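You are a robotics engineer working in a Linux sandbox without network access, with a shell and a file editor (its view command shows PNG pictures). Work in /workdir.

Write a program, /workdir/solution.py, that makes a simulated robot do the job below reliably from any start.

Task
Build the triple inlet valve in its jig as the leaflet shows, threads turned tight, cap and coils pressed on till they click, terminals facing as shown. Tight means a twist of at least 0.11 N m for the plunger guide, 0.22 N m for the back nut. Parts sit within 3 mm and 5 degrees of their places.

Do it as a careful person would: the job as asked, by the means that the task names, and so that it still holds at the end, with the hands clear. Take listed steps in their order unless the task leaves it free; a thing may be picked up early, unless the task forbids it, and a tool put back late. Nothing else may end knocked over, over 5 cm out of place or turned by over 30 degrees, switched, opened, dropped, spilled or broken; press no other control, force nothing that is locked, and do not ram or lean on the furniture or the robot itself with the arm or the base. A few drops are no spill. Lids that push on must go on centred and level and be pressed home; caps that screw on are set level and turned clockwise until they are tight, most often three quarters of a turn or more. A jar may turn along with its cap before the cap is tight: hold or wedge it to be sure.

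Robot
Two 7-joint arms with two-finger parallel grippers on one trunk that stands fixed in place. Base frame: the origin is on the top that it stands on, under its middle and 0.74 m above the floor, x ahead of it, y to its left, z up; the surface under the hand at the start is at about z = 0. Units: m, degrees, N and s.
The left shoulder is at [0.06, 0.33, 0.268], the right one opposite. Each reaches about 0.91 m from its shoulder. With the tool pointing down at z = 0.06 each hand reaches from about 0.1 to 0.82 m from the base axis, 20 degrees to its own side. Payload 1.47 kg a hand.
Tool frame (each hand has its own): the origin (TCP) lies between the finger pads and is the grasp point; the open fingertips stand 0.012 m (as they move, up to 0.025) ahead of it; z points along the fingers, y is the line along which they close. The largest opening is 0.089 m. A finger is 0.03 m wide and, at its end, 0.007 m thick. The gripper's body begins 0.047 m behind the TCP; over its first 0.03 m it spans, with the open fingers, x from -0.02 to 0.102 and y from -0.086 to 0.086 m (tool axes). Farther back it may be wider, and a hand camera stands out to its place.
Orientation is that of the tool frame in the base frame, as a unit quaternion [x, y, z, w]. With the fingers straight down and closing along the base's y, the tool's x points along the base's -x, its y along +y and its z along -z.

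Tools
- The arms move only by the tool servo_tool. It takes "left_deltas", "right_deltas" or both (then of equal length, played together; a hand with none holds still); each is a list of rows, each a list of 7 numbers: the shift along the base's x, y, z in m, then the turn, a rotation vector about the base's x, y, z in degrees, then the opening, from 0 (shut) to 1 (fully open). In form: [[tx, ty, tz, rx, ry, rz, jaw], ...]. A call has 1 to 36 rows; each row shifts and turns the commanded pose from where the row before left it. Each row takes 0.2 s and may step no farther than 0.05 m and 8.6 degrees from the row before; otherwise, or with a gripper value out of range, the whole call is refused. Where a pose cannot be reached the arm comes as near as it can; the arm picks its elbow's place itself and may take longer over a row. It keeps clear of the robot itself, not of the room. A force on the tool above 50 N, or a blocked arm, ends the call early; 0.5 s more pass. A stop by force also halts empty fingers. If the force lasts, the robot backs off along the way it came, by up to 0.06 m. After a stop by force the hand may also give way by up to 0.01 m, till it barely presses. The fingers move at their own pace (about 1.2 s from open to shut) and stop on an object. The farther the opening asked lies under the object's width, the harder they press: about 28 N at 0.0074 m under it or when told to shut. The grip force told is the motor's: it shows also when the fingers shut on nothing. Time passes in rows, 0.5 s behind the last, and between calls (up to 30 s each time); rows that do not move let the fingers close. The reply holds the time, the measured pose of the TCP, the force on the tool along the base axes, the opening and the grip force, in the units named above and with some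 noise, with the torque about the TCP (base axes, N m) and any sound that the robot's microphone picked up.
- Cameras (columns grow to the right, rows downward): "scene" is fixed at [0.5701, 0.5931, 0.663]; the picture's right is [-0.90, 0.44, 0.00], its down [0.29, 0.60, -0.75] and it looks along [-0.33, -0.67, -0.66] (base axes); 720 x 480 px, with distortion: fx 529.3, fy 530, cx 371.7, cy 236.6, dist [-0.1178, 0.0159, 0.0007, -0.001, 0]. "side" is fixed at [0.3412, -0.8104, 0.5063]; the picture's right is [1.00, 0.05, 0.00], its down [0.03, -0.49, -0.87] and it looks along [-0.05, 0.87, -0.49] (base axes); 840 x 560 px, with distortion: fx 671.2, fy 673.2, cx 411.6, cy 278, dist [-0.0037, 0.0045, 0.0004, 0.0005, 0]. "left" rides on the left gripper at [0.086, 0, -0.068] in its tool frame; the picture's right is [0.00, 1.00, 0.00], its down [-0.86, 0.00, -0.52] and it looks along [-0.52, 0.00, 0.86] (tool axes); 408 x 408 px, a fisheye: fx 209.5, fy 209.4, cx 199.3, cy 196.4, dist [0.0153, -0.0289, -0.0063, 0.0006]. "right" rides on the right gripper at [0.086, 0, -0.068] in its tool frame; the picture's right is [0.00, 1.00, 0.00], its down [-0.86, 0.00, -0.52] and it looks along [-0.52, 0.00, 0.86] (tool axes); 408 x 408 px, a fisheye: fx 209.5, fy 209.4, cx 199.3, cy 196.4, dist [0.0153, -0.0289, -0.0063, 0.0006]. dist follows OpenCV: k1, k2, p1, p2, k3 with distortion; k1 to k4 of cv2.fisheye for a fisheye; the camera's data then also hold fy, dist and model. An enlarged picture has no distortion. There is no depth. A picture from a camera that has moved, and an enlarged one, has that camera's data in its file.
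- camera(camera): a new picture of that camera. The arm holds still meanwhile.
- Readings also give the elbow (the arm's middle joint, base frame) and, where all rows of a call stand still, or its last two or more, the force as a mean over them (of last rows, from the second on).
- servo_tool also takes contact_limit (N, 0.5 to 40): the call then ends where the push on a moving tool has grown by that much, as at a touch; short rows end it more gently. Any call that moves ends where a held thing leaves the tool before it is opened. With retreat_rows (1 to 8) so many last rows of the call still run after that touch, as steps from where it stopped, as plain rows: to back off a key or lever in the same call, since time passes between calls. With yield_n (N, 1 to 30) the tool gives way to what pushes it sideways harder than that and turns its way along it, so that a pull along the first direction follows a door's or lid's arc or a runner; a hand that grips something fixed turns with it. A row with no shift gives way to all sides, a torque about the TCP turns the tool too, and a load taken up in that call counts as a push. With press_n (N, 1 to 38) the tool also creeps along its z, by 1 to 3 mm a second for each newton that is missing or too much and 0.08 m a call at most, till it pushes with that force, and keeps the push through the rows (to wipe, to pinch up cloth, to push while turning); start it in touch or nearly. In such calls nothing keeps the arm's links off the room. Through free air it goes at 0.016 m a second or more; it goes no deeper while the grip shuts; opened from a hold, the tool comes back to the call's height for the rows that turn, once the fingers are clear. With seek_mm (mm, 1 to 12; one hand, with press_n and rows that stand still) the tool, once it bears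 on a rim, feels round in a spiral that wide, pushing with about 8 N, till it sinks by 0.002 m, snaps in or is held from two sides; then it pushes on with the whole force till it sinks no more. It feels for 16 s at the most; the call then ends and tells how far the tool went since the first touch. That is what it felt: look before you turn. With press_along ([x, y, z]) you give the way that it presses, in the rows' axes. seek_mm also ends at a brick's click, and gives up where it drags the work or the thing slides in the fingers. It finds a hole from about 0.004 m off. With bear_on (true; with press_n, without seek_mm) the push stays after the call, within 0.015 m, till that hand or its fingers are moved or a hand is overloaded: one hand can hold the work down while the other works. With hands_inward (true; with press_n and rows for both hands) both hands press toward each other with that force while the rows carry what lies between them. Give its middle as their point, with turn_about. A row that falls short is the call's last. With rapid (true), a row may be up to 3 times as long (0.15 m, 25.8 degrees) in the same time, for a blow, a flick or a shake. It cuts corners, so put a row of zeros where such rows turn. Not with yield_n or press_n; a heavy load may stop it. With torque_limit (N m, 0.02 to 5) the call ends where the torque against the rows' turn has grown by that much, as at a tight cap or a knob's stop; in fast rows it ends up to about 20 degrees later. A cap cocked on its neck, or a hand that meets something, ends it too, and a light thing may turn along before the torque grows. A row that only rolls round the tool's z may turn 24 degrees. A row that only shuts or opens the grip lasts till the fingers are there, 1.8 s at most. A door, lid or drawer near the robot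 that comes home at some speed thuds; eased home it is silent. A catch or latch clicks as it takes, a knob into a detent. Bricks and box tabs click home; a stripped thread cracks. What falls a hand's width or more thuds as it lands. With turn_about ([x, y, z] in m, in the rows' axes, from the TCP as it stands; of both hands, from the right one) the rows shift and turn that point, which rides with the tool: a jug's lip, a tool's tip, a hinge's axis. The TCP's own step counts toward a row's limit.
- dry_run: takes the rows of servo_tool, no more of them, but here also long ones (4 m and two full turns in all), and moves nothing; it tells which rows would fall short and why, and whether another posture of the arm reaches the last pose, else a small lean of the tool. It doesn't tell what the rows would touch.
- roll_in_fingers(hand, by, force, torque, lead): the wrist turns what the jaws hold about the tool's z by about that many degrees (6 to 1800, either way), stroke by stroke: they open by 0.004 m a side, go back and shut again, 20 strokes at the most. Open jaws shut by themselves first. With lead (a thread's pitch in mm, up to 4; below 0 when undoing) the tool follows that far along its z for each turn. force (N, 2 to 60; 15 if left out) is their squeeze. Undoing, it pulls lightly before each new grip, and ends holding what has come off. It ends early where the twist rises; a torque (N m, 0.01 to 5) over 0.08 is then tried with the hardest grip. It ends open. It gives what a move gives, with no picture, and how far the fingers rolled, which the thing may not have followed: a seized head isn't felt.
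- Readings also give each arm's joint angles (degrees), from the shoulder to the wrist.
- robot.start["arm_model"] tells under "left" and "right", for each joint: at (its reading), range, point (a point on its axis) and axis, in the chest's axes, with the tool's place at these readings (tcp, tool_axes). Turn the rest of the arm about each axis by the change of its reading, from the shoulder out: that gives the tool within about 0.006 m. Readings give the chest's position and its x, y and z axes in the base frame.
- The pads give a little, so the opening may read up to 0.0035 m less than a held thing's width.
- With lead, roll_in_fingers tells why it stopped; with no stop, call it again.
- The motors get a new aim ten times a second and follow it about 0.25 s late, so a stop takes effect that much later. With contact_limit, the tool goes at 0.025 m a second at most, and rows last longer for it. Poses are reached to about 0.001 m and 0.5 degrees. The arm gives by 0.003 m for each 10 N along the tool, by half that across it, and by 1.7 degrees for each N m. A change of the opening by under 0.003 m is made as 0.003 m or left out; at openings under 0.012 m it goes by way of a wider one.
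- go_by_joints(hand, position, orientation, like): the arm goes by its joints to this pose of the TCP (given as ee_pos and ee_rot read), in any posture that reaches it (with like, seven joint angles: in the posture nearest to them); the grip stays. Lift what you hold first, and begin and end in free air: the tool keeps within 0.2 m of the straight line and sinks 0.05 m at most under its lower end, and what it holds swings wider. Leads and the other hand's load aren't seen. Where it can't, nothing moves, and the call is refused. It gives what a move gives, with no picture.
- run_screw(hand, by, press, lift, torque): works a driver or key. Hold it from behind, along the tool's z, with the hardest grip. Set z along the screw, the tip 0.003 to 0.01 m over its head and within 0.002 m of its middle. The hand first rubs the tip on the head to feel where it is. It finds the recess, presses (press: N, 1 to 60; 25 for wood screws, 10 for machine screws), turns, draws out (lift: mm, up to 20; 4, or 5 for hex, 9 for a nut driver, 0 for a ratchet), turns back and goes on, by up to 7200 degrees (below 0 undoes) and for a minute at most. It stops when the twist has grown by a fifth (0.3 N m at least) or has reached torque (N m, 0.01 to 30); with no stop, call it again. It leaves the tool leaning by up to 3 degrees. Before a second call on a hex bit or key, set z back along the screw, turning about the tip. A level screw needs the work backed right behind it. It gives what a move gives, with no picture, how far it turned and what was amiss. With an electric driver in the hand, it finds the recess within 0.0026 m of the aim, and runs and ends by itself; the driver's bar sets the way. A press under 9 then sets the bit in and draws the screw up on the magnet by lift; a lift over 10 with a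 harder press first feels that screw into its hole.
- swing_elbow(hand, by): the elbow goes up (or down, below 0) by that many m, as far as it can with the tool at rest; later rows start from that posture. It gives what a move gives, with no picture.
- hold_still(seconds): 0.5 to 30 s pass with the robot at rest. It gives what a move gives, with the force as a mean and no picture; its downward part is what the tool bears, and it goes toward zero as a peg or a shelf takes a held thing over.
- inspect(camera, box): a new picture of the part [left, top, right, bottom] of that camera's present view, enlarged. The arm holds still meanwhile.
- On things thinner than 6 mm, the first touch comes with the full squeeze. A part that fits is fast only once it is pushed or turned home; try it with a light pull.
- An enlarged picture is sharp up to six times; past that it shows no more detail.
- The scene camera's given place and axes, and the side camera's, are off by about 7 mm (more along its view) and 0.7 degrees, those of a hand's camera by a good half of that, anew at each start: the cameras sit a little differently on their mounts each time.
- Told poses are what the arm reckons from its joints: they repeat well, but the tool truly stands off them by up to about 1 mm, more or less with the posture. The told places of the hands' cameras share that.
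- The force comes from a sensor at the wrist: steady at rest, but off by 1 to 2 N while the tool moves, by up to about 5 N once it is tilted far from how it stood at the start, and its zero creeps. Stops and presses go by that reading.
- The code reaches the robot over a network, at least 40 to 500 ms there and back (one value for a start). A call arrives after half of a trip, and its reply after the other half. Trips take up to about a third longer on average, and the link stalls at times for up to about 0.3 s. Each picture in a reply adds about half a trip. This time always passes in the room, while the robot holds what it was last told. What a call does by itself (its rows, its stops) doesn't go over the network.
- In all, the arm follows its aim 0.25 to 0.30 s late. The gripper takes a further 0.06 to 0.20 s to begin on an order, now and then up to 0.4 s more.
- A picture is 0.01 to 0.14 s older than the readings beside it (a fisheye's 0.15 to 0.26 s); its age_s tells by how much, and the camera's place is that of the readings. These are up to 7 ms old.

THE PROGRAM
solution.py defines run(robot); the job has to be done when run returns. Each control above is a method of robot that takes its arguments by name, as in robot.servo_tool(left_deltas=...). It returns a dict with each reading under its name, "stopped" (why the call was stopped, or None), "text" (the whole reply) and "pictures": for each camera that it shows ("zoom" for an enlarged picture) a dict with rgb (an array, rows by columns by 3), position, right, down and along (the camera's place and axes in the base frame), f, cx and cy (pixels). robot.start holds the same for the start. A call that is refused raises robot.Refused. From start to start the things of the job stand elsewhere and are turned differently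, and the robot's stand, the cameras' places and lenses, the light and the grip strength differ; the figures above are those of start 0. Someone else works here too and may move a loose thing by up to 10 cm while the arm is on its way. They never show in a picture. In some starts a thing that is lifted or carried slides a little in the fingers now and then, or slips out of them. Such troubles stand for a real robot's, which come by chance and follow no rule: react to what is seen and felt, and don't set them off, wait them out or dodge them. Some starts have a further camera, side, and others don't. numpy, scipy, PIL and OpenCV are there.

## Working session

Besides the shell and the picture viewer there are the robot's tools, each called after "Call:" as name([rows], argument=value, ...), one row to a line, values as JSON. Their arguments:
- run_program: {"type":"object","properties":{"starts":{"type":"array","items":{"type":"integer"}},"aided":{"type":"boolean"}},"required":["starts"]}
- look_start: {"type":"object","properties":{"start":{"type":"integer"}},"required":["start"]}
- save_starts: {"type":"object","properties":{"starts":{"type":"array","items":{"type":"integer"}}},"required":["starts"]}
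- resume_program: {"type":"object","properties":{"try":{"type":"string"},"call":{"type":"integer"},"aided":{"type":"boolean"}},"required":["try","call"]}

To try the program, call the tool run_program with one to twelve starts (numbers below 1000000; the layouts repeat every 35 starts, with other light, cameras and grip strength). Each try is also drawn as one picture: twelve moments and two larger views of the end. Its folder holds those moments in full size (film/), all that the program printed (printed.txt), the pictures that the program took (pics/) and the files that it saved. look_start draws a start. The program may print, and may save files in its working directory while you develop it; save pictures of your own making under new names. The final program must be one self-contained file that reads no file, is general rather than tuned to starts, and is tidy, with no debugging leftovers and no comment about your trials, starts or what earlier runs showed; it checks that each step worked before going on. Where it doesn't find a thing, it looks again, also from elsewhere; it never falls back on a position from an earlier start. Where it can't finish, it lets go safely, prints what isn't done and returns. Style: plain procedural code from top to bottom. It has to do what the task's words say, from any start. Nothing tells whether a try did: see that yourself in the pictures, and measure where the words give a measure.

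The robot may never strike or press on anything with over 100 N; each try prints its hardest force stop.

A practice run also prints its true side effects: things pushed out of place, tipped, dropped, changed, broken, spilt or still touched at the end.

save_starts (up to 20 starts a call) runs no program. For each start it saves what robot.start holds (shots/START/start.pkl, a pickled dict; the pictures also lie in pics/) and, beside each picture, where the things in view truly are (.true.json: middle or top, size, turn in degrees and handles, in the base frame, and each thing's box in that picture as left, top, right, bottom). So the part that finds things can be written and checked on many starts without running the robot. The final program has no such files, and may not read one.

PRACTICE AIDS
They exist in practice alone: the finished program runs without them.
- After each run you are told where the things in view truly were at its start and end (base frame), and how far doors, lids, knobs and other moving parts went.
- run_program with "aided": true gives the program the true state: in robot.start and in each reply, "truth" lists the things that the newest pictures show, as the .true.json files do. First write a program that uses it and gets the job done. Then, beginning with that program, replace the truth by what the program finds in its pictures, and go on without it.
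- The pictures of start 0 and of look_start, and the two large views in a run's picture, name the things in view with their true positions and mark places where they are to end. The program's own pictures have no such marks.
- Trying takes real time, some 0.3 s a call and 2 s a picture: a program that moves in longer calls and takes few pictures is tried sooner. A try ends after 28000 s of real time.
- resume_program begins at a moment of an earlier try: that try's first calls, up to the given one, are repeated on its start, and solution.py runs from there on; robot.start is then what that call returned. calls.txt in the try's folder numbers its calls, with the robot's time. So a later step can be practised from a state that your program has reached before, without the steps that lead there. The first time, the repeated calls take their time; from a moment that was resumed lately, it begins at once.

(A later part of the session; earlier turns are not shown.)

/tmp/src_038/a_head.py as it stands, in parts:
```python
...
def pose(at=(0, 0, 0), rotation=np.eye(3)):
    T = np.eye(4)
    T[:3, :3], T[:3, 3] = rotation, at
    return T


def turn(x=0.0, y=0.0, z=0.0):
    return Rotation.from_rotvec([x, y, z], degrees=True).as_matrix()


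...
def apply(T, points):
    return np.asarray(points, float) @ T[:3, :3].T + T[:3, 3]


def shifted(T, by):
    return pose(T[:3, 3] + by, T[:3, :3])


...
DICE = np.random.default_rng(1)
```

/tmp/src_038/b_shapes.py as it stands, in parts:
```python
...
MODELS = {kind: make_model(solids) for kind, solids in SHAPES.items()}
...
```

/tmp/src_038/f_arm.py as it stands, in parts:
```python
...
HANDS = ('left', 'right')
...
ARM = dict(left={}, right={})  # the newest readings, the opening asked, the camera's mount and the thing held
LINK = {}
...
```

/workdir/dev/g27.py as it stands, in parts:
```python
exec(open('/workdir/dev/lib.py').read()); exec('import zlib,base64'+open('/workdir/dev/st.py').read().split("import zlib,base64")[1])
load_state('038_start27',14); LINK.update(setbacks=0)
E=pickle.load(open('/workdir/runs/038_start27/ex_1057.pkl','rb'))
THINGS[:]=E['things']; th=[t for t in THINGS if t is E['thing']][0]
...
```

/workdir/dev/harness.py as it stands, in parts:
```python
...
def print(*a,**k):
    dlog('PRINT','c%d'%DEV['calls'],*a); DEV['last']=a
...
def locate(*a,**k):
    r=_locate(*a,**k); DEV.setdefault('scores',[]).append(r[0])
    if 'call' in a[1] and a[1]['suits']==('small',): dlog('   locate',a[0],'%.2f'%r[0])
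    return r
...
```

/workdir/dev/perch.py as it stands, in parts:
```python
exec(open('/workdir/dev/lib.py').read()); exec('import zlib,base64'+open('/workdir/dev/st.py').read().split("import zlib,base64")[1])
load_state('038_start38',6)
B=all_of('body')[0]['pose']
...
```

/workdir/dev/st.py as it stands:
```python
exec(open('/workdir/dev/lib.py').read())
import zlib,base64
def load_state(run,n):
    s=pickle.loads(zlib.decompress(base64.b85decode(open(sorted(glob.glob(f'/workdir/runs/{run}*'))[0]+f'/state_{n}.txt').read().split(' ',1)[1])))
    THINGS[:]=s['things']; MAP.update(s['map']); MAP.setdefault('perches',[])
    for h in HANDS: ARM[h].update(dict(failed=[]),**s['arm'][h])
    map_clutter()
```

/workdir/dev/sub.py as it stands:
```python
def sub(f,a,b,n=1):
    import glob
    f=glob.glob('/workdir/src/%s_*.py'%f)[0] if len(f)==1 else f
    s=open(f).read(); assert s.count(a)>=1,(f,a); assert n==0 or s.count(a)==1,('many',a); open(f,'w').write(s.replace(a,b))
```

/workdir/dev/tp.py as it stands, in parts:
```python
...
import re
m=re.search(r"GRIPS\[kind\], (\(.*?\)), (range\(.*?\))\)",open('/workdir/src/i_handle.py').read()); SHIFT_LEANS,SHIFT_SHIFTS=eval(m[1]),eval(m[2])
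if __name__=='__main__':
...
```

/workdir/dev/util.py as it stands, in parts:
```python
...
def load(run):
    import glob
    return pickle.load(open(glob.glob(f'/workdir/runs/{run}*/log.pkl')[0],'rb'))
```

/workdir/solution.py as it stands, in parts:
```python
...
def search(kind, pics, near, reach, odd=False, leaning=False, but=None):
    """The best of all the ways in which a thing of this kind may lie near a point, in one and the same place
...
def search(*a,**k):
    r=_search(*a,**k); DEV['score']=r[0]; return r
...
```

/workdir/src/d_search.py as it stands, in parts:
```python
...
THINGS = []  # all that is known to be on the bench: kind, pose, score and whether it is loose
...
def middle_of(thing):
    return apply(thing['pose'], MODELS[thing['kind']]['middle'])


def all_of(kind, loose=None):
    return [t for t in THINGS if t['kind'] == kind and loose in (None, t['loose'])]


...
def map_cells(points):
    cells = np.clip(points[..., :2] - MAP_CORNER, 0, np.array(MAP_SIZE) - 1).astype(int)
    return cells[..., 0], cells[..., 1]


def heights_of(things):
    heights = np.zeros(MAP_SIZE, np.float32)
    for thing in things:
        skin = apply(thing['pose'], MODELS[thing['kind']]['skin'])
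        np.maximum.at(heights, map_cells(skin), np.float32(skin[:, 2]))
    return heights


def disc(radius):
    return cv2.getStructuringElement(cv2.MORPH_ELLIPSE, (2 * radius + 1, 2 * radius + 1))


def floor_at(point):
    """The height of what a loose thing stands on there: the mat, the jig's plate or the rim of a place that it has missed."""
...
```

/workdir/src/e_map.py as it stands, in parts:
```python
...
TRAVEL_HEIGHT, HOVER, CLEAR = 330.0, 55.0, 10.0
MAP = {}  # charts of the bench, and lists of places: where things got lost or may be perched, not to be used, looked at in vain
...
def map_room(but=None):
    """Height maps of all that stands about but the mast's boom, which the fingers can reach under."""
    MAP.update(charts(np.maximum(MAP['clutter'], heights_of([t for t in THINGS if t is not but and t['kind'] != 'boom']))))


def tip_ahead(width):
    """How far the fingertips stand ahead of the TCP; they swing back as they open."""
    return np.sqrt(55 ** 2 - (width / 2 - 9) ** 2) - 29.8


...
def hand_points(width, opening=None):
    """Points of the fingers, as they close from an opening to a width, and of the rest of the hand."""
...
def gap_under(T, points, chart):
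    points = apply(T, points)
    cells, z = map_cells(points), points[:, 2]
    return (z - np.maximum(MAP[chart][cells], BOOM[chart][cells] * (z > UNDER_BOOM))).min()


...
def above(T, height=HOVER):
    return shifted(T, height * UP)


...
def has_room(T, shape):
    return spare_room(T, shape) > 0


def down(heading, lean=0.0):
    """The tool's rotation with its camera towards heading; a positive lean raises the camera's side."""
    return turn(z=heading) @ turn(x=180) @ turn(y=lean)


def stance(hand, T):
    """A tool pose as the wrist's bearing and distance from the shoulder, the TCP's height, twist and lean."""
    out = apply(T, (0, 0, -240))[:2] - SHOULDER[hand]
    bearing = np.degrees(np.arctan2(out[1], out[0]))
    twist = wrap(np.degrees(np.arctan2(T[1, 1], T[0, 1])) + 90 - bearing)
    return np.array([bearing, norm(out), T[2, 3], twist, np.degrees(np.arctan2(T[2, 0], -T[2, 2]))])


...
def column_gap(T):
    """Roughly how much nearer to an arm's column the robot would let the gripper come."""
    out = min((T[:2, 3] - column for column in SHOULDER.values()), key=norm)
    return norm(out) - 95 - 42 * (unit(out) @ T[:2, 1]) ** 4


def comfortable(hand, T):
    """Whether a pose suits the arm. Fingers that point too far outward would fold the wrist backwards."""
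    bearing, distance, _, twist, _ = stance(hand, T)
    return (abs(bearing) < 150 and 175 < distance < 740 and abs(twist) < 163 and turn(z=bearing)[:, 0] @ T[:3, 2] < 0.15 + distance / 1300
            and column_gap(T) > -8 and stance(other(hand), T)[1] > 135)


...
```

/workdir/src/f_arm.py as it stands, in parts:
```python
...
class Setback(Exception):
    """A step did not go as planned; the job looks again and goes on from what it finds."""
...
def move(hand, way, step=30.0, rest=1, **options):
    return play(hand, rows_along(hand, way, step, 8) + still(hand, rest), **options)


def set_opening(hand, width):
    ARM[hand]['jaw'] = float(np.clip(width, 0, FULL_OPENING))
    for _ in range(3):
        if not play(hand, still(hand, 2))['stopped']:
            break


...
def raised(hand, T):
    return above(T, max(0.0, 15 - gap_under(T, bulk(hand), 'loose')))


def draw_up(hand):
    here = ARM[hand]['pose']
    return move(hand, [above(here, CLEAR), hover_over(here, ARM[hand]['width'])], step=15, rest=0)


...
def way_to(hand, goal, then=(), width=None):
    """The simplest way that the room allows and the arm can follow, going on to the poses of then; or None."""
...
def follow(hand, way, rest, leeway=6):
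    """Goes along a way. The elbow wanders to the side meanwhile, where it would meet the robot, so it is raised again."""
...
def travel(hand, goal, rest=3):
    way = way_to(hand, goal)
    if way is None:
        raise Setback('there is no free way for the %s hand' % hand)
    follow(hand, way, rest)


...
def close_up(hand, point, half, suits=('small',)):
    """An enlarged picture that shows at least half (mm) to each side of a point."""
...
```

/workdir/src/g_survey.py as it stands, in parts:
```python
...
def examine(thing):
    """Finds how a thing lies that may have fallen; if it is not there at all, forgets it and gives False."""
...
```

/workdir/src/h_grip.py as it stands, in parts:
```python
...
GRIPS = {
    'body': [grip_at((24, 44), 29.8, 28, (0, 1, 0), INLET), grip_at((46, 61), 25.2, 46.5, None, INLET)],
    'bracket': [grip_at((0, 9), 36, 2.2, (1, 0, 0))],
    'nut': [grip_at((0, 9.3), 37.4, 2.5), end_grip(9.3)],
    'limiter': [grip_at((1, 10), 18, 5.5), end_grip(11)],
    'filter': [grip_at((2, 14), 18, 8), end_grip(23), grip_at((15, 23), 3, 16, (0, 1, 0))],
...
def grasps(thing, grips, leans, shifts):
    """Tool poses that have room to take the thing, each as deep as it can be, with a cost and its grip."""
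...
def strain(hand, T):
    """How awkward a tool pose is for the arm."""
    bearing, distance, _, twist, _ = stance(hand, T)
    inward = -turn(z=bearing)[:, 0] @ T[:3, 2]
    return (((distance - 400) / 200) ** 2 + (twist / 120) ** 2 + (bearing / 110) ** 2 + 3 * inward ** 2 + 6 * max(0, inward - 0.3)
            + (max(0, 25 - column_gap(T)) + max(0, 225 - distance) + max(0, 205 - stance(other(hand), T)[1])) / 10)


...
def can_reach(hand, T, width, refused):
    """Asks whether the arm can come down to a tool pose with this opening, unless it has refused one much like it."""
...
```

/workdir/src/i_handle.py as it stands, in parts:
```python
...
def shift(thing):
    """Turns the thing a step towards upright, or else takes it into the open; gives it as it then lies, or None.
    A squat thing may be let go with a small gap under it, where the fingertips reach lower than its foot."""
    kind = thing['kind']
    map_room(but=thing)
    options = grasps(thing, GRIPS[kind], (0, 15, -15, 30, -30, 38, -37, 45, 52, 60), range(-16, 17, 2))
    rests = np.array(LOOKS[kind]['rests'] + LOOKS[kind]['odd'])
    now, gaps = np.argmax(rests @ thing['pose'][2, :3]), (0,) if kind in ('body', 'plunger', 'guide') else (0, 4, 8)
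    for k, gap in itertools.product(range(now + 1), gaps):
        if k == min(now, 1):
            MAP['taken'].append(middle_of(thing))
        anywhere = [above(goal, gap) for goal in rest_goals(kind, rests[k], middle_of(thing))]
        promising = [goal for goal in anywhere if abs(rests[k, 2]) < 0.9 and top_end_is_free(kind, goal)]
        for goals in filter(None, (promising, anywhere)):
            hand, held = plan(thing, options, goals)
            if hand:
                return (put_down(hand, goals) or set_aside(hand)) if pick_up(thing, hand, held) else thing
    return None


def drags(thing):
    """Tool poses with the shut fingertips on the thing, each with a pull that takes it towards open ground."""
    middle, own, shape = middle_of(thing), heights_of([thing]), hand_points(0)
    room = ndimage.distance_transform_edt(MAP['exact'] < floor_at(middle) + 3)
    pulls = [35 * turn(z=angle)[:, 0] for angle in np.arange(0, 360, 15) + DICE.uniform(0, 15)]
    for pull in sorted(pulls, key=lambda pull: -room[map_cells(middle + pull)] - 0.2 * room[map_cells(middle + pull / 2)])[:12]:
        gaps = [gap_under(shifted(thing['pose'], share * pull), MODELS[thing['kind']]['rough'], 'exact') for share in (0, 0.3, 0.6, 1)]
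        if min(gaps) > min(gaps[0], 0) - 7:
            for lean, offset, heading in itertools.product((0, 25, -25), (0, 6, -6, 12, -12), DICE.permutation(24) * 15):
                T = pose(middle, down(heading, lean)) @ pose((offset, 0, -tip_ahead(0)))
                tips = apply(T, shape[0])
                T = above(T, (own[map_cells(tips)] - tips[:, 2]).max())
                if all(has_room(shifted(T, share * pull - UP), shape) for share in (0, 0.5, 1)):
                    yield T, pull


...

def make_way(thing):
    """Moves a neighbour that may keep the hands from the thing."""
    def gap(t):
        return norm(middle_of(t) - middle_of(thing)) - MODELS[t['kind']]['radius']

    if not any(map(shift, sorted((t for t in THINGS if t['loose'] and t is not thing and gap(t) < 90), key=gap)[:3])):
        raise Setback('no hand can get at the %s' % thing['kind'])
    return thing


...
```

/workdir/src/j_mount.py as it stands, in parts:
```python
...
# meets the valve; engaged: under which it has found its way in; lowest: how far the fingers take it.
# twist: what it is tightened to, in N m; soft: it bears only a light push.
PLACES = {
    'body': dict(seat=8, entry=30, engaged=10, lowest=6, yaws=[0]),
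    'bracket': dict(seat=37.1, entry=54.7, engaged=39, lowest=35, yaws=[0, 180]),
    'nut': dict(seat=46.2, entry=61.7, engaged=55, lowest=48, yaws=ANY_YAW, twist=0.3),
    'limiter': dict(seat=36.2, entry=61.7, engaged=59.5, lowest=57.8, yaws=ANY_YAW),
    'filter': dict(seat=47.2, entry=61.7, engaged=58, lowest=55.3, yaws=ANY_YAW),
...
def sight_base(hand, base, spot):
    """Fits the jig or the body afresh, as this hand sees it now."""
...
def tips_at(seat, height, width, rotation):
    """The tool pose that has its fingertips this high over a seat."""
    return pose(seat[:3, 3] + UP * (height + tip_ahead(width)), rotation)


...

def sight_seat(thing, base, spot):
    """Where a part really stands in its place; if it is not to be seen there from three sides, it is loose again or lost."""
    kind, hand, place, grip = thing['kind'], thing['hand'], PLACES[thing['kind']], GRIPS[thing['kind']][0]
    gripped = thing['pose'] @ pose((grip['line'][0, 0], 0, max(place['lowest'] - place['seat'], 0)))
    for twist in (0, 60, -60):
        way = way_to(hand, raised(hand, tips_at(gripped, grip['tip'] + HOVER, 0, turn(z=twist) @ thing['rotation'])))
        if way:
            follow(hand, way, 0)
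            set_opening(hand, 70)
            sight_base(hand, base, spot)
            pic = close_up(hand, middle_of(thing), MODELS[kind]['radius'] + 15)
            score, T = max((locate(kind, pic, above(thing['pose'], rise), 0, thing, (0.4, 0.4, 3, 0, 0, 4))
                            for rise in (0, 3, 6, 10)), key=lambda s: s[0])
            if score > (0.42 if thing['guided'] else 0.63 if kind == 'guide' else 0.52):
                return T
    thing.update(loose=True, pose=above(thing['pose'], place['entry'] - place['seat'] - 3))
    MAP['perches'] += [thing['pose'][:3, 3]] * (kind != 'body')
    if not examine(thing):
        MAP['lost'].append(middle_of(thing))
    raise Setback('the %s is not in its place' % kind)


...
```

```bash
cd /workdir; cat > /tmp/e4.py <<'EOF'
exec(open('/workdir/dev/sub.py').read())
s=open('/workdir/src/i_handle.py').read()
a=s.index('def drags'); b=s.index('def make_way')
s=s[:a]+'''def pushes(thing):
    """Ways to push a thing towards open ground with the shut fingertips: the room gained, the tool's first pose and its last."""
    middle, own, shape = middle_of(thing), cv2.dilate(heights_of([thing]), disc(4)), hand_points(0)
    room = ndimage.distance_transform_edt(MAP['exact'] < floor_at(middle) + 3)
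    for angle in np.arange(0, 360, 15) + DICE.uniform(0, 15):
        ahead = turn(z=angle)[:, 0]
        gain = room[map_cells(middle + 35 * ahead)] - room[map_cells(middle)]
        gaps = [gap_under(shifted(thing['pose'], far * ahead), MODELS[thing['kind']]['rough'], 'exact') for far in (0, 10, 20, 35)]
        if gain < 0 or min(gaps) < min(gaps[0], 0) - 7:
            continue
        for lean, twist in itertools.product((0, 20, -20, 35, -35), range(0, 360, 30)):
            T = pose(middle * (1, 1, 0), down(angle + twist, lean)) @ pose((0, 0, -tip_ahead(0)))
            T = above(T, middle[2] - apply(T, shape[0])[:, 2].min())
            fingers = apply(T, shape[0]) - np.arange(0, 120, 2)[:, None, None] * ahead
            T = shifted(T, -2 * ahead * (own[map_cells(fingers)] < fingers[..., 2]).all(1).argmax())
            if all(has_room(shifted(T, far * ahead), shape) for far in (0, 20, 40)):
                yield gain, T, shifted(T, 40 * ahead)


def nudge(thing):
    """Pushes a thing out of a place where no grip has room; gives it, or None if the fingertips cannot get there either."""
    map_room(but=thing)
    options = [(max(strain(hand, start), strain(hand, end)) - gain / 12, hand, start, end) for gain, start, end in pushes(thing)
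               for hand in HANDS if comfortable(hand, start) and comfortable(hand, end)]
    refused = dict(left=[], right=[])
    map_room()
    for _, hand, start, end in sorted(options, key=lambda option: option[0]):
        if can_reach(hand, start, 1, refused[hand]):
            set_opening(hand, 0)
            travel(hand, above(start), rest=1)
            thing.update(fallen=True, examined=False)
            if not move(hand, [start], step=5, contact_limit=5)['stopped']:
                move(hand, [end], step=4, contact_limit=10)
                thing['pose'] = shifted(thing['pose'], 0.7 * (ARM[hand]['pose'] - start)[:3, 3])
            draw_up(hand)
            return thing
    return None


'''+s[b:]
s=s.replace("(0, 15, -15, 30, -30, 38, -37, 45, 52, 60)","(0, 15, -15, 22, -22, 30, -30, 38, -37, 45, 52, 60)")
open('/workdir/src/i_handle.py','w').write(s)
s=open('/workdir/src/j_mount.py').read()
import re
for k,v in dict(body=.52,bracket=.66,nut=.55,limiter=.52,filter=.66,cap=.75,diaphragm=.68,plunger=.55,guide=.63,coil=.52).items():
    s,n=re.subn(r"(    '%s': dict\(seat=.*?lowest=[\d.]+, )"%k,r"\1match=%s, "%v,s); assert n==1
s=s.replace("# twist: what it is tightened to, in N m; soft: it bears only a light push.","# match: the score that shows it there; twist: what it is tightened to, in N m; soft: it bears only a light push.")
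a=s.index('def sight_seat'); b=s.index("    thing.update(loose=True, pose=above(")
s=s[:a]+'''def sight_seat(thing, base, spot):
    """Where a part really stands in its place. One good view will do if the fingers have guided it in, else three must agree.
    If it is not to be seen there, it is loose again or lost."""
    kind, hand, place, grip = thing['kind'], thing['hand'], PLACES[thing['kind']], GRIPS[thing['kind']][0]
    gripped, finds = thing['pose'] @ pose((grip['line'][0, 0], 0, max(place['lowest'] - place['seat'], 0))), []
    for twist in (0, 60, -60):
        way = way_to(hand, raised(hand, tips_at(gripped, grip['tip'] + HOVER, 0, turn(z=twist) @ thing['rotation'])))
        if way:
            follow(hand, way, 0)
            set_opening(hand, 70)
            sight_base(hand, base, spot)
            pic = close_up(hand, middle_of(thing), MODELS[kind]['radius'] + 15)
            finds.append(max((locate(kind, pic, above(thing['pose'], rise), 0, thing, (0.4, 0.4, 3, 0, 0, 4))
                              for rise in (0, 3, 6, 10)), key=lambda s: s[0]))
            if thing['guided'] and finds[-1][0] > place['match'] - 0.05 - 0.015 * LINK['setbacks']:
                return finds[-1][1]
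    if not finds:
        raise Setback('the hand cannot look at the %s' % kind)
    if np.mean([score for score, _ in finds]) > place['match']:
        return max(finds, key=lambda s: s[0])[1]
'''+s[b:]
open('/workdir/src/j_mount.py','w').write(s)
EOF
python3 /tmp/e4.py; cat > dev/push.py <<'EOF'
exec(open('/workdir/dev/lib.py').read()); exec('import zlib,base64'+open('/workdir/dev/st.py').read().split("import zlib,base64")[1])
def report(th):
    for h in HANDS: ARM[h]['held']=None
    map_room(but=th); t0=time.process_time()
    o=grasps(th, GRIPS[th['kind']], (0, 15, -15, 22,-22,30, -30, 38, -37, 45, 52, 60), range(-16, 17, 2))
    print(th['kind'],middle_of(th).round(),'grasps',len(o),[(h,stance(h,T).round().tolist(),g['width']) for c,T,g in o for h in HANDS if comfortable(h,T)][:4])
    options = [(max(strain(hand, start), strain(hand, end)) - gain / 12, hand, start, end,gain) for gain, start, end in pushes(th) for hand in HANDS if comfortable(hand, start) and comfortable(hand, end)]
    print(len(options),'%.0fs'%(time.process_time()-t0))
    for c,h,a,b,g in sorted(options,key=lambda o:o[0])[:40:4]: print('  ',round(c,1),h,a[:3,3].round(),(b-a)[:2,3].round(),stance(h,a).round(),'gaps',round(column_gap(a)),round(column_gap(b)),'gain',round(g))
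load_state('038_start27',14); LINK.update(setbacks=0)
E=pickle.load(open('/workdir/runs/038_start27/ex_1057.pkl','rb'))
THINGS[:]=E['things']; th=[t for t in THINGS if t is E['thing']][0]
def views_round(t): return E['pics']
examine(th); report(th)
load_state('038_start3',17); report(all_of('coil',loose=True)[0])
EOF
python3 dev/push.py; grep -o '"name": "[^"]*bin[^}]*' -r start0/pics/*.true.json shots/27/pics/*scene*.true.json 2>/dev/null | head -3
```

```text
guide [429. 611.  12.] grasps 24 []
2 2s
   0.8 left [420. 587.  40.] [-5. 40.] [ 53. 388.  40. 104. -35.] gaps 325 341 gain 3
coil [   3. -238.   13.] grasps 103 [('left', [-92.0, 508.0, 34.0, 145.0, -15.0], 41.5), ('left', [-92.0, 506.0, 34.0, 145.0, -15.0], 41.5), ('left', [-90.0, 486.0, 33.0, 143.0, -22.0], 41.5), ('left', [-90.0, 485.0, 33.0, 143.0, -22.0], 41.5)]
19 2s
   2.0 left [  39. -227.   41.] [-40.   2.] [-83. 445.  41. -40.  35.] gaps 0 0 gain 24
   3.8 left [  35. -222.   41.] [-39.  -8.] [ -95.  474.   41. -163.  -20.] gaps 16 23 gain 17
   5.1 left [  37. -232.   41.] [-40.   2.] [ -97.  493.   41. -146.  -20.] gaps 5 23 gain 24
   6.3 right [  34. -214.   41.] [-36. -18.] [ 96. 199.  41.  -9. -20.] gaps 24 16 gain 9
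   7.2 right [  37. -223.   41.] [-39.  -8.] [ 89. 185.  41. -17. -20.] gaps 12 7 gain 17
```

```bash
cd /workdir; cat dev/build.sh; sh dev/build.sh; cp -r src /tmp/src_042; python3 - <<'EOF'
import ast,builtins,re,symtable
s=open('/workdir/solution.py').read(); t=ast.parse(s)
top=set()
for n in t.body:
    if isinstance(n,(ast.FunctionDef,ast.ClassDef)): top.add(n.name)
    elif isinstance(n,(ast.Import,ast.ImportFrom)): top|={(a.asname or a.name) for a in n.names}
    elif isinstance(n,ast.Assign): top|={x.id for tg in n.targets for x in ast.walk(tg) if isinstance(x,ast.Name)}
used=set()
def walk(st):
    for sy in st.get_symbols():
        if sy.is_global() and sy.is_referenced() or st.get_type()=='module' and sy.is_referenced(): used.add(sy.get_name())
    for c in st.get_children(): walk(c)
walk(symtable.symtable(s,'s','exec'))
print('undefined',[u for u in used-top if not hasattr(builtins,u)]); print('unused',top-used); print(len(s.split('\n')),max(map(len,s.split('\n'))))
print([l for l in s.split('\n') if re.search(r'\bopen\(|pickle|truth|print\(',l)])
EOF
sed -n 1,20p solution.py
```

```text
cd /workdir; cat src/[a-z]_*.py "$@" > solution.py; python3 -c "import ast;ast.parse(open('solution.py').read())"; wc -l solution.py
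1907 solution.py
undefined ['y', 'side', 'a', 'n', 'kind', 'box', 'solids', 'z', 'k', 'x']
unused {'run', 'CUP_OUTLINE', 'on_level', 'make_model'}
1908 143
["            print('Setback with the %s: %s.' % (steps[0][0], trouble))", "            print('Setback in clearing the hands: %s.' % trouble)", "    print('Not done: %s.' % ', '.join(kind for kind, _ in steps) if steps else 'The valve is built.')"]
"""Builds the triple inlet valve in its jig, with the two hand cameras as the only eyes.

Lengths are in mm and angles in degrees; a pose is a 4 x 4 matrix in the base frame.
"""
import collections
import contextlib
import functools
import itertools

import cv2
import numpy as np
from scipy import ndimage
from scipy.optimize import least_squares
from scipy.spatial.transform import Rotation


# ---------------------------------------------------------------- poses

def pose(at=(0, 0, 0), rotation=np.eye(3)):
    T = np.eye(4)
```

```bash
cd /workdir; grep -n "on_level" src/*; python3 - <<'EOF'
import re,glob
for f in glob.glob('/workdir/src/*.py'):
    s=open(f).read(); n=re.sub(r"def on_level\(.*?\n\n\n","",s,flags=re.S,count=1)
    if n!=s: open(f,'w').write(n); print(f,len(s)-len(n))
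EOF
sh dev/build.sh; python3 -c "
import solution; print('ok', len(solution.STEPS))"; rm -rf /tmp/src_042; cp -r src /tmp/src_042
```

```text
src/c_vision.py:17:def on_level(pic, pixels, height):
/workdir/src/c_vision.py 158
1902 solution.py
ok 18
```

Call:
run_program(starts=[1000,1001,1002,1003,1004,1005,1006,1007])

```text
start 1000: the program ran to its end; ended at 1727 s after 1059 calls; force stops 0; side effects: none; picture: runs/042_start1000/film.png
truly, at the start (base frame, m): triple valve body middle [0.216, 0.048, 0.031], turned -154.0 degrees; valve diaphragm middle [0.335, 0.275, 0.007], turned -4.0 degrees; valve plunger middle [0.378, 0.067, 0.021], turned -134.0 degrees; valve diaphragm middle [0.103, 0.157, 0.007], turned -25.0 degrees; valve plunger middle [0.399, 0.139, 0.021], turned -33.0 degrees; valve diaphragm middle [0.223, 0.43, 0.007], turned 89.0 degrees; valve plunger middle [0.201, 0.211, 0.015], turned -12.0 degrees; valve bracket middle [0.412, -0.064, 0.005], turned -125.0 degrees; flow limiter middle [0.241, 0.18, 0.006], turned -84.0 degrees; basket filter middle [0.358, -0.152, 0.012], turned 113.0 degrees; plunger guide middle [0.458, 0.149, 0.015], turned 75.0 degrees; valve coil middle [0.136, -0.091, 0.013], turned -131.0 degrees; plunger guide middle [0.167, 0.483, 0.015], turned 100.0 degrees; valve coil middle [0.185, -0.295, 0.013], turned -6.0 degrees; plunger guide middle [0.391, 0.49, 0.015], turned -82.0 degrees; valve coil middle [0.058, -0.113, 0.013], turned -40.0 degrees
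truly, at the end (base frame, m): triple valve body middle [0.383, 0.1, 0.039], turned -90.0 degrees; valve diaphragm middle [0.355, 0.05, 0.051], turned -32.0 degrees; valve plunger middle [0.356, 0.15, 0.065], turned -163.0 degrees; valve diaphragm middle [0.356, 0.1, 0.051], turned 6.0 degrees; valve plunger middle [0.356, 0.1, 0.065], turned -62.0 degrees; valve diaphragm middle [0.356, 0.15, 0.051], turned 31.0 degrees; valve plunger middle [0.355, 0.05, 0.065], turned -26.0 degrees; valve bracket middle [0.41, 0.1, 0.05], turned -90.0 degrees; flow limiter middle [0.411, 0.101, 0.05], turned -81.0 degrees; basket filter middle [0.411, 0.1, 0.067], turned 132.0 degrees; plunger guide middle [0.355, 0.05, 0.066], turned 74.0 degrees; valve coil middle [0.349, 0.05, 0.073], turned -90.0 degrees; plunger guide middle [0.356, 0.15, 0.066], turned 108.0 degrees; valve coil middle [0.349, 0.15, 0.073], turned -89.0 degrees; plunger guide middle [0.356, 0.1, 0.066], turned 98.0 degrees; valve coil middle [0.349, 0.1, 0.073], turned -91.0 degrees
The valve is built.

start 1001: the program ran to its end; ended at 1764 s after 1155 calls; force stops 0; side effects: none; picture: runs/042_start1001/film.png
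truly, at the start (base frame, m): triple valve body middle [0.265, 0.083, 0.031], turned -74.0 degrees; valve diaphragm middle [0.357, 0.545, 0.007], turned -138.0 degrees; valve plunger middle [0.144, 0.385, 0.015], turned 132.0 degrees; valve diaphragm middle [0.103, 0.036, 0.007], turned 91.0 degrees; valve plunger middle [0.157, 0.508, 0.015], turned -48.0 degrees; valve diaphragm middle [0.213, 0.219, 0.007], turned -177.0 degrees; valve plunger middle [0.48, 0.307, 0.015], turned -52.0 degrees; valve bracket middle [0.45, 0.016, 0.005], turned 74.0 degrees; flow limiter middle [0.288, -0.106, 0.006], turned -136.0 degrees; basket filter middle [0.38, -0.087, 0.012], turned 177.0 degrees; plunger guide middle [0.149, 0.268, 0.015], turned 40.0 degrees; valve coil middle [0.342, -0.154, 0.013], turned -39.0 degrees; plunger guide middle [0.384, 0.442, 0.015], turned -98.0 degrees; valve coil middle [0.174, -0.196, 0.013], turned -61.0 degrees; plunger guide middle [0.367, -0.002, 0.015], turned 139.0 degrees; valve coil middle [0.41, -0.247, 0.013], turned 18.0 degrees
truly, at the end (base frame, m): triple valve body middle [0.383, 0.15, 0.039], turned -90.0 degrees; valve diaphragm middle [0.355, 0.2, 0.051], turned 162.0 degrees; valve plunger middle [0.355, 0.151, 0.065], turned 177.0 degrees; valve diaphragm middle [0.355, 0.151, 0.051], turned 137.0 degrees; valve plunger middle [0.356, 0.2, 0.065], turned -139.0 degrees; valve diaphragm middle [0.355, 0.101, 0.051], turned 168.0 degrees; valve plunger middle [0.355, 0.101, 0.065], turned -158.0 degrees; valve bracket middle [0.41, 0.15, 0.05], turned 90.0 degrees; flow limiter middle [0.41, 0.15, 0.05], turned -109.0 degrees; basket filter middle [0.411, 0.15, 0.067], turned 161.0 degrees; plunger guide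 middle [0.355, 0.15, 0.066], turned -122.0 degrees; valve coil middle [0.348, 0.1, 0.073], turned -91.0 degrees; plunger guide middle [0.355, 0.2, 0.066], turned 107.0 degrees; valve coil middle [0.349, 0.15, 0.073], turned -90.0 degrees; plunger guide middle [0.355, 0.1, 0.066], turned -52.0 degrees; valve coil middle [0.349, 0.2, 0.073], turned -91.0 degrees
Setback with the filter: the filter does not go home.
The valve is built.

start 1002: the program ran to its end; ended at 2400 s after 1356 calls; force stops 0; side effects: none; picture: runs/042_start1002/film.png
truly, at the start (base frame, m): triple valve body middle [0.156, -0.044, 0.031], turned -87.0 degrees; valve diaphragm middle [0.251, 0.007, 0.007], turned 102.0 degrees; valve plunger middle [0.183, 0.182, 0.015], turned 115.0 degrees; valve diaphragm middle [0.335, 0.155, 0.007], turned -48.0 degrees; valve plunger middle [0.385, -0.019, 0.021], turned -99.0 degrees; valve diaphragm middle [0.385, 0.214, 0.007], turned -160.0 degrees; valve plunger middle [0.273, 0.048, 0.015], turned -158.0 degrees; valve bracket middle [0.417, -0.189, 0.005], turned -37.0 degrees; flow limiter middle [0.334, -0.175, 0.006], turned -84.0 degrees; basket filter middle [0.216, -0.365, 0.012], turned -159.0 degrees; plunger guide middle [0.427, 0.277, 0.015], turned -32.0 degrees; valve coil middle [0.077, -0.209, 0.013], turned -75.0 degrees; plunger guide middle [0.184, 0.361, 0.015], turned -85.0 degrees; valve coil middle [0.437, -0.291, 0.013], turned 167.0 degrees; plunger guide middle [0.064, 0.1, 0.015], turned -42.0 degrees; valve coil middle [0.198, -0.154, 0.013], turned 111.0 degrees
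truly, at the end (base frame, m): triple valve body middle [0.382, 0.0, 0.039], turned -90.0 degrees; valve diaphragm middle [0.355, -0.05, 0.051], turned 86.0 degrees; valve plunger middle [0.355, 0.05, 0.065], turned 103.0 degrees; valve diaphragm middle [0.355, 0.0, 0.051], turned -45.0 degrees; valve plunger middle [0.355, 0.0, 0.065], turned -99.0 degrees; valve diaphragm middle [0.355, 0.05, 0.051], turned 173.0 degrees; valve plunger middle [0.355, -0.05, 0.065], turned -176.0 degrees; valve bracket middle [0.409, -0.001, 0.049], turned 90.0 degrees; flow limiter middle [0.41, -0.001, 0.05], turned -70.0 degrees; basket filter middle [0.41, -0.001, 0.067], turned -40.0 degrees; plunger guide middle [0.355, -0.05, 0.066], turned 72.0 degrees; valve coil middle [0.349, 0.05, 0.073], turned -89.0 degrees; plunger guide middle [0.355, 0.05, 0.066], turned 97.0 degrees; valve coil middle [0.348, 0.0, 0.073], turned -89.0 degrees; plunger guide middle [0.355, 0.0, 0.066], turned -80.0 degrees; valve coil middle [0.348, -0.05, 0.073], turned -90.0 degrees
Setback with the filter: the hand did not get down to the filter.
Setback with the guide: the right hand did not arrive: stopped in row 8 (right hand): the held thing left the tool; the commanded pose is now the measured one.
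Setback with the coil: the left hand did not arrive: stopped in row 6 (left hand): the held thing left the tool; the commanded pose is now the measured one.
Setback with the coil: the body cannot be made out.
The valve is built.

start 1003: the program ran to its end; ended at 2364 s after 1299 calls; force stops 0; side effects: none; picture: runs/042_start1003/film.png
truly, at the start (base frame, m): triple valve body middle [0.247, 0.05, 0.031], turned 88.0 degrees; valve diaphragm middle [0.222, -0.1, 0.007], turned 60.0 degrees; valve plunger middle [0.354, 0.049, 0.021], turned -80.0 degrees; valve diaphragm middle [0.346, 0.38, 0.007], turned -118.0 degrees; valve plunger middle [0.378, 0.21, 0.015], turned -131.0 degrees; valve diaphragm middle [0.189, 0.408, 0.007], turned 26.0 degrees; valve plunger middle [0.441, 0.423, 0.015], turned -13.0 degrees; valve bracket middle [0.3, -0.109, 0.005], turned 20.0 degrees; flow limiter middle [0.344, 0.191, 0.006], turned 133.0 degrees; basket filter middle [0.177, -0.086, 0.012], turned 116.0 degrees; plunger guide middle [0.431, 0.266, 0.015], turned 69.0 degrees; valve coil middle [0.345, -0.202, 0.013], turned -17.0 degrees; plunger guide middle [0.057, 0.15, 0.015], turned -172.0 degrees; valve coil middle [0.209, 0.233, 0.013], turned -80.0 degrees; plunger guide middle [0.416, -0.077, 0.015], turned 124.0 degrees; valve coil middle [0.288, -0.269, 0.013], turned 101.0 degrees
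truly, at the end (base frame, m): triple valve body middle [0.382, 0.05, 0.039], turned -90.0 degrees; valve diaphragm middle [0.355, 0.0, 0.051], turned 77.0 degrees; valve plunger middle [0.355, 0.049, 0.065], turned -78.0 degrees; valve diaphragm middle [0.355, 0.05, 0.051], turned -148.0 degrees; valve plunger middle [0.355, -0.001, 0.065], turned -158.0 degrees; valve diaphragm middle [0.356, 0.1, 0.051], turned 119.0 degrees; valve plunger middle [0.356, 0.1, 0.065], turned 175.0 degrees; valve bracket middle [0.41, 0.051, 0.05], turned 89.0 degrees; flow limiter middle [0.41, 0.05, 0.05], turned 136.0 degrees; basket filter middle [0.41, 0.05, 0.067], turned 64.0 degrees; plunger guide middle [0.355, 0.05, 0.066], turned 73.0 degrees; valve coil middle [0.349, 0.05, 0.073], turned -91.0 degrees; plunger guide middle [0.355, 0.1, 0.066], turned -40.0 degrees; valve coil middle [0.348, 0.0, 0.073], turned -90.0 degrees; plunger guide middle [0.355, 0.0, 0.066], turned -65.0 degrees; valve coil middle [0.349, 0.1, 0.073], turned -90.0 degrees
Setback with the filter: the left hand did not arrive: stopped in row 12 (left hand): the held thing left the tool; the commanded pose is now the measured one.
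The valve is built.

start 1004: the program ran to its end; ended at 1922 s after 1195 calls; force stops 0; side effects: none; picture: runs/042_start1004/film.png
truly, at the start (base frame, m): triple valve body middle [0.254, 0.118, 0.031], turned -151.0 degrees; valve diaphragm middle [0.396, 0.204, 0.007], turned -41.0 degrees; valve plunger middle [0.466, 0.132, 0.015], turned 16.0 degrees; valve diaphragm middle [0.205, 0.254, 0.007], turned -14.0 degrees; valve plunger middle [0.268, 0.423, 0.015], turned -121.0 degrees; valve diaphragm middle [0.085, 0.095, 0.007], turned 65.0 degrees; valve plunger middle [0.26, 0.359, 0.015], turned -53.0 degrees; valve bracket middle [0.22, -0.019, 0.005], turned 88.0 degrees; flow limiter middle [0.131, -0.084, 0.006], turned -139.0 degrees; basket filter middle [0.462, -0.02, 0.012], turned 82.0 degrees; plunger guide middle [0.378, 0.319, 0.015], turned 15.0 degrees; valve coil middle [0.177, -0.336, 0.013], turned -165.0 degrees; plunger guide middle [0.085, 0.231, 0.015], turned 13.0 degrees; valve coil middle [0.31, -0.159, 0.013], turned 136.0 degrees; plunger guide middle [0.4, 0.405, 0.015], turned -80.0 degrees; valve coil middle [0.404, -0.35, 0.013], turned -170.0 degrees
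truly, at the end (base frame, m): triple valve body middle [0.383, 0.05, 0.039], turned -90.0 degrees; valve diaphragm middle [0.355, 0.0, 0.051], turned -57.0 degrees; valve plunger middle [0.355, 0.0, 0.065], turned 17.0 degrees; valve diaphragm middle [0.355, 0.051, 0.051], turned 17.0 degrees; valve plunger middle [0.355, 0.1, 0.065], turned 165.0 degrees; valve diaphragm middle [0.355, 0.1, 0.051], turned 35.0 degrees; valve plunger middle [0.355, 0.051, 0.065], turned -98.0 degrees; valve bracket middle [0.41, 0.05, 0.05], turned 89.0 degrees; flow limiter middle [0.41, 0.051, 0.05], turned -90.0 degrees; basket filter middle [0.41, 0.051, 0.067], turned 91.0 degrees; plunger guide middle [0.355, 0.001, 0.066], turned 80.0 degrees; valve coil middle [0.349, 0.1, 0.073], turned -90.0 degrees; plunger guide middle [0.355, 0.051, 0.066], turned 119.0 degrees; valve coil middle [0.349, 0.0, 0.073], turned -89.0 degrees; plunger guide middle [0.355, 0.101, 0.066], turned 96.0 degrees; valve coil middle [0.349, 0.05, 0.073], turned -90.0 degrees
Setback with the bracket: the fingers did not close on the bracket.
The valve is built.

start 1005: the program ran to its end; ended at 1809 s after 1126 calls; force stops 0; side effects: none; picture: runs/042_start1005/film.png
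truly, at the start (base frame, m): triple valve body middle [0.219, -0.115, 0.031], turned 145.0 degrees; valve diaphragm middle [0.144, 0.046, 0.007], turned -145.0 degrees; valve plunger middle [0.384, 0.108, 0.015], turned -127.0 degrees; valve diaphragm middle [0.396, 0.162, 0.007], turned -62.0 degrees; valve plunger middle [0.336, 0.176, 0.015], turned 86.0 degrees; valve diaphragm middle [0.495, 0.124, 0.007], turned -34.0 degrees; valve plunger middle [0.226, 0.179, 0.015], turned 97.0 degrees; valve bracket middle [0.215, -0.315, 0.005], turned -85.0 degrees; flow limiter middle [0.339, -0.338, 0.006], turned -4.0 degrees; basket filter middle [0.157, -0.433, 0.012], turned 24.0 degrees; plunger guide middle [0.166, 0.108, 0.015], turned -85.0 degrees; valve coil middle [0.232, 0.005, 0.013], turned -129.0 degrees; plunger guide middle [0.197, 0.244, 0.015], turned 88.0 degrees; valve coil middle [0.433, -0.266, 0.013], turned -51.0 degrees; plunger guide middle [0.458, 0.045, 0.015], turned 171.0 degrees; valve coil middle [0.446, -0.178, 0.013], turned 114.0 degrees
truly, at the end (base frame, m): triple valve body middle [0.382, -0.05, 0.039], turned -90.0 degrees; valve diaphragm middle [0.354, 0.0, 0.051], turned -173.0 degrees; valve plunger middle [0.355, -0.1, 0.065], turned -140.0 degrees; valve diaphragm middle [0.355, -0.1, 0.051], turned -83.0 degrees; valve plunger middle [0.355, -0.051, 0.065], turned 64.0 degrees; valve diaphragm middle [0.355, -0.05, 0.051], turned -17.0 degrees; valve plunger middle [0.354, 0.0, 0.065], turned 74.0 degrees; valve bracket middle [0.41, -0.05, 0.05], turned -90.0 degrees; flow limiter middle [0.41, -0.049, 0.05], turned 34.0 degrees; basket filter middle [0.41, -0.05, 0.067], turned 2.0 degrees; plunger guide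 middle [0.355, -0.05, 0.066], turned 87.0 degrees; valve coil middle [0.348, -0.1, 0.073], turned -90.0 degrees; plunger guide middle [0.354, 0.0, 0.066], turned 43.0 degrees; valve coil middle [0.348, 0.0, 0.073], turned -91.0 degrees; plunger guide middle [0.355, -0.1, 0.066], turned 79.0 degrees; valve coil middle [0.348, -0.05, 0.073], turned -90.0 degrees
The valve is built.

start 1006: the program ran to its end; ended at 1787 s after 1494 calls; force stops 1, the hardest at 53 N; side effects: none; picture: runs/042_start1006/film.png
truly, at the start (base frame, m): triple valve body middle [0.122, 0.148, 0.031], turned 18.0 degrees; valve diaphragm middle [0.345, 0.387, 0.007], turned 92.0 degrees; valve plunger middle [0.537, 0.33, 0.015], turned 159.0 degrees; valve diaphragm middle [0.229, 0.279, 0.007], turned 43.0 degrees; valve plunger middle [0.384, 0.026, 0.015], turned 79.0 degrees; valve diaphragm middle [0.154, 0.464, 0.007], turned 14.0 degrees; valve plunger middle [0.335, 0.178, 0.021], turned -10.0 degrees; valve bracket middle [0.417, -0.038, 0.005], turned 30.0 degrees; flow limiter middle [0.296, -0.077, 0.006], turned -49.0 degrees; basket filter middle [0.304, -0.031, 0.012], turned 157.0 degrees; plunger guide middle [0.251, 0.591, 0.015], turned -73.0 degrees; valve coil middle [0.239, 0.103, 0.013], turned -91.0 degrees; plunger guide middle [0.31, 0.034, 0.015], turned -43.0 degrees; valve coil middle [0.513, -0.005, 0.013], turned -148.0 degrees; plunger guide middle [0.37, 0.449, 0.015], turned 21.0 degrees; valve coil middle [0.3, -0.181, 0.013], turned 166.0 degrees
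truly, at the end (base frame, m): triple valve body middle [0.368, -0.057, 0.031], turned -118.0 degrees; valve diaphragm middle [0.345, 0.387, 0.007], turned 92.0 degrees; valve plunger middle [0.537, 0.33, 0.015], turned 159.0 degrees; valve diaphragm middle [0.229, 0.279, 0.007], turned 43.0 degrees; valve plunger middle [0.384, 0.026, 0.015], turned 79.0 degrees; valve diaphragm middle [0.154, 0.464, 0.007], turned 14.0 degrees; valve plunger middle [0.44, 0.336, 0.015], turned 14.0 degrees; valve bracket middle [0.392, -0.069, 0.042], turned -119.0 degrees; flow limiter middle [0.296, -0.077, 0.006], turned -49.0 degrees; basket filter middle [0.304, -0.031, 0.012], turned 157.0 degrees; plunger guide middle [0.251, 0.591, 0.015], turned -73.0 degrees; valve coil middle [0.239, 0.103, 0.013], turned -91.0 degrees; plunger guide middle [0.31, 0.034, 0.015], turned -43.0 degrees; valve coil middle [0.513, -0.005, 0.013], turned -148.0 degrees; plunger guide middle [0.37, 0.449, 0.015], turned 21.0 degrees; valve coil middle [0.3, -0.181, 0.013], turned 166.0 degrees
Setback with the bracket: the bracket did not come up.
Setback with the nut: the nut slides past the thread, so it is upside down.
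Setback with the nut: the nut is not where it was seen.
Setback with the nut: no loose nut is to be found.
Setback with the nut: no loose nut is to be found.
Setback with the nut: no loose nut is to be found.
Setback with the nut: no loose nut is to be found.
Setback with the nut: no loose nut is to be found.
Setback with the nut: no loose nut is to be found.
Not done: nut, limiter, filter, cap, diaphragm, diaphragm, diaphragm, plunger, plunger, plunger, guide, guide, guide, coil, coil, coil.

start 1007: the program ran to its end; ended at 2336 s after 1171 calls; force stops 0; side effects: none; picture: runs/042_start1007/film.png
truly, at the start (base frame, m): triple valve body middle [0.183, 0.165, 0.031], turned -14.0 degrees; valve diaphragm middle [0.09, 0.463, 0.007], turned 148.0 degrees; valve plunger middle [0.324, 0.194, 0.021], turned 176.0 degrees; valve diaphragm middle [0.416, 0.48, 0.007], turned 49.0 degrees; valve plunger middle [0.397, 0.232, 0.015], turned 44.0 degrees; valve diaphragm middle [0.345, 0.016, 0.007], turned 17.0 degrees; valve plunger middle [0.343, 0.17, 0.021], turned -92.0 degrees; valve bracket middle [0.2, -0.016, 0.005], turned -158.0 degrees; flow limiter middle [0.311, -0.026, 0.006], turned 54.0 degrees; basket filter middle [0.401, -0.004, 0.012], turned -76.0 degrees; plunger guide middle [0.395, 0.372, 0.015], turned -175.0 degrees; valve coil middle [0.298, -0.202, 0.013], turned -168.0 degrees; plunger guide middle [0.379, 0.554, 0.015], turned -87.0 degrees; valve coil middle [0.112, -0.059, 0.013], turned 15.0 degrees; plunger guide middle [0.164, 0.301, 0.015], turned 77.0 degrees; valve coil middle [0.119, 0.028, 0.013], turned 9.0 degrees
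truly, at the end (base frame, m): triple valve body middle [0.333, 0.149, 0.039], turned -90.0 degrees; valve diaphragm middle [0.306, 0.199, 0.051], turned 134.0 degrees; valve plunger middle [0.306, 0.2, 0.065], turned -140.0 degrees; valve diaphragm middle [0.305, 0.15, 0.051], turned -25.0 degrees; valve plunger middle [0.306, 0.1, 0.065], turned 42.0 degrees; valve diaphragm middle [0.306, 0.1, 0.051], turned 17.0 degrees; valve plunger middle [0.305, 0.15, 0.065], turned -69.0 degrees; valve bracket middle [0.36, 0.149, 0.05], turned -90.0 degrees; flow limiter middle [0.361, 0.149, 0.05], turned 77.0 degrees; basket filter middle [0.36, 0.149, 0.067], turned -70.0 degrees; plunger guide middle [0.305, 0.15, 0.066], turned -53.0 degrees; valve coil middle [0.299, 0.2, 0.073], turned -91.0 degrees; plunger guide middle [0.306, 0.2, 0.066], turned -161.0 degrees; valve coil middle [0.299, 0.15, 0.073], turned -90.0 degrees; plunger guide middle [0.305, 0.1, 0.066], turned -36.0 degrees; valve coil middle [0.299, 0.1, 0.073], turned -90.0 degrees
The valve is built.
```

```bash
cd /workdir; ls runs/042_start1006 runs/042_start1006/film; ls runs/042_start1006/pics | wc -l; grep -v -E "inspect|dry_run" runs/042_start1006/calls.txt | sed -n '60,175p' | cut -c1-170
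```

```text
runs/042_start1006:
calls.txt
film
film.png
pics
printed.txt
solution.py

runs/042_start1006/film:
00_0s.png
01_54s.png
02_97s.png
03_172s.png
04_241s.png
05_423s.png
06_586s.png
07_863s.png
08_1009s.png
09_1253s.png
10_1468s.png
11_1787s.png
1478
189 198.7 s swing_elbow
190 199.8 s servo_tool
193 203.4 s servo_tool
196 206.5 s servo_tool
199 215.5 s servo_tool
200 217.3 s servo_tool
201 218.3 s servo_tool
203 224.5 s servo_tool
204 226.2 s swing_elbow
205 227.3 s servo_tool
208 230.8 s servo_tool
211 234.4 s servo_tool
214 237.5 s servo_tool
217 240.6 s servo_tool
220 244.5 s servo_tool
223 248.1 s servo_tool
226 251.2 s servo_tool
230 283.8 s servo_tool
232 288.6 s servo_tool
233 290.4 s servo_tool
235 292.1 s servo_tool
237 295.3 s servo_tool
238 296.9 s servo_tool
240 298.4 s servo_tool
243 302.4 s servo_tool
245 303.7 s servo_tool
246 305.5 s servo_tool
247 306.7 s servo_tool
248 308.2 s servo_tool
250 312.6 s servo_tool
262 319.4 s servo_tool
266 327.3 s servo_tool
267 328.1 s servo_tool
268 329.5 s servo_tool
270 331.3 s servo_tool
272 334.4 s servo_tool
273 335.9 s servo_tool
275 337.4 s servo_tool
278 340.6 s servo_tool
280 341.9 s servo_tool
281 343.7 s servo_tool
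282 344.9 s servo_tool
283 346.2 s servo_tool
286 352.0 s servo_tool
288 355.4 s servo_tool
289 356.8 s servo_tool
291 358.8 s servo_tool
293 361.8 s servo_tool
294 363.4 s servo_tool
296 364.9 s servo_tool
299 369.6 s servo_tool
301 370.9 s servo_tool
302 372.7 s servo_tool
303 373.9 s servo_tool
304 375.2 s servo_tool
306 381.8 s servo_tool
309 383.6 s servo_tool
311 391.4 s servo_tool
312 393.8 s servo_tool
313 395.2 s servo_tool
315 396.8 s servo_tool
317 399.8 s servo_tool
318 401.4 s servo_tool
320 402.9 s servo_tool
323 407.9 s servo_tool
326 409.3 s servo_tool
327 410.5 s servo_tool
328 411.7 s servo_tool
329 423.1 s servo_tool
330 424.4 s servo_tool
331 425.8 s servo_tool
333 427.0 s servo_tool
334 428.6 s servo_tool
339 431.0 s servo_tool
341 434.4 s servo_tool
342 435.8 s servo_tool
344 437.3 s servo_tool
346 440.4 s servo_tool
347 441.9 s servo_tool
349 443.3 s servo_tool
350 444.3 s servo_tool
351 445.7 s servo_tool
352 446.7 s servo_tool
354 454.7 s servo_tool
355 456.9 s servo_tool
356 458.9 s servo_tool
358 464.1 s servo_tool
365 467.9 s servo_tool
372 475.2 s servo_tool
373 476.8 s servo_tool
375 482.3 s servo_tool
376 489.0 s servo_tool
379 490.1 s servo_tool
380 494.7 s servo_tool
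383 495.8 s servo_tool
384 500.4 s servo_tool
385 501.6 s swing_elbow
386 502.8 s servo_tool
389 515.6 s servo_tool
390 516.5 s swing_elbow
391 517.7 s servo_tool
394 519.8 s servo_tool
396 527.6 s servo_tool
397 530.0 s servo_tool
398 531.4 s servo_tool
400 532.9 s servo_tool
402 535.9 s servo_tool
403 537.5 s servo_tool
405 539.0 s servo_tool
408 544.2 s servo_tool
411 545.6 s servo_tool
412 546.8 s servo_tool
413 549.5 s servo_tool
414 550.8 s servo_tool
415 552.2 s servo_tool
417 553.4 s servo_tool
```

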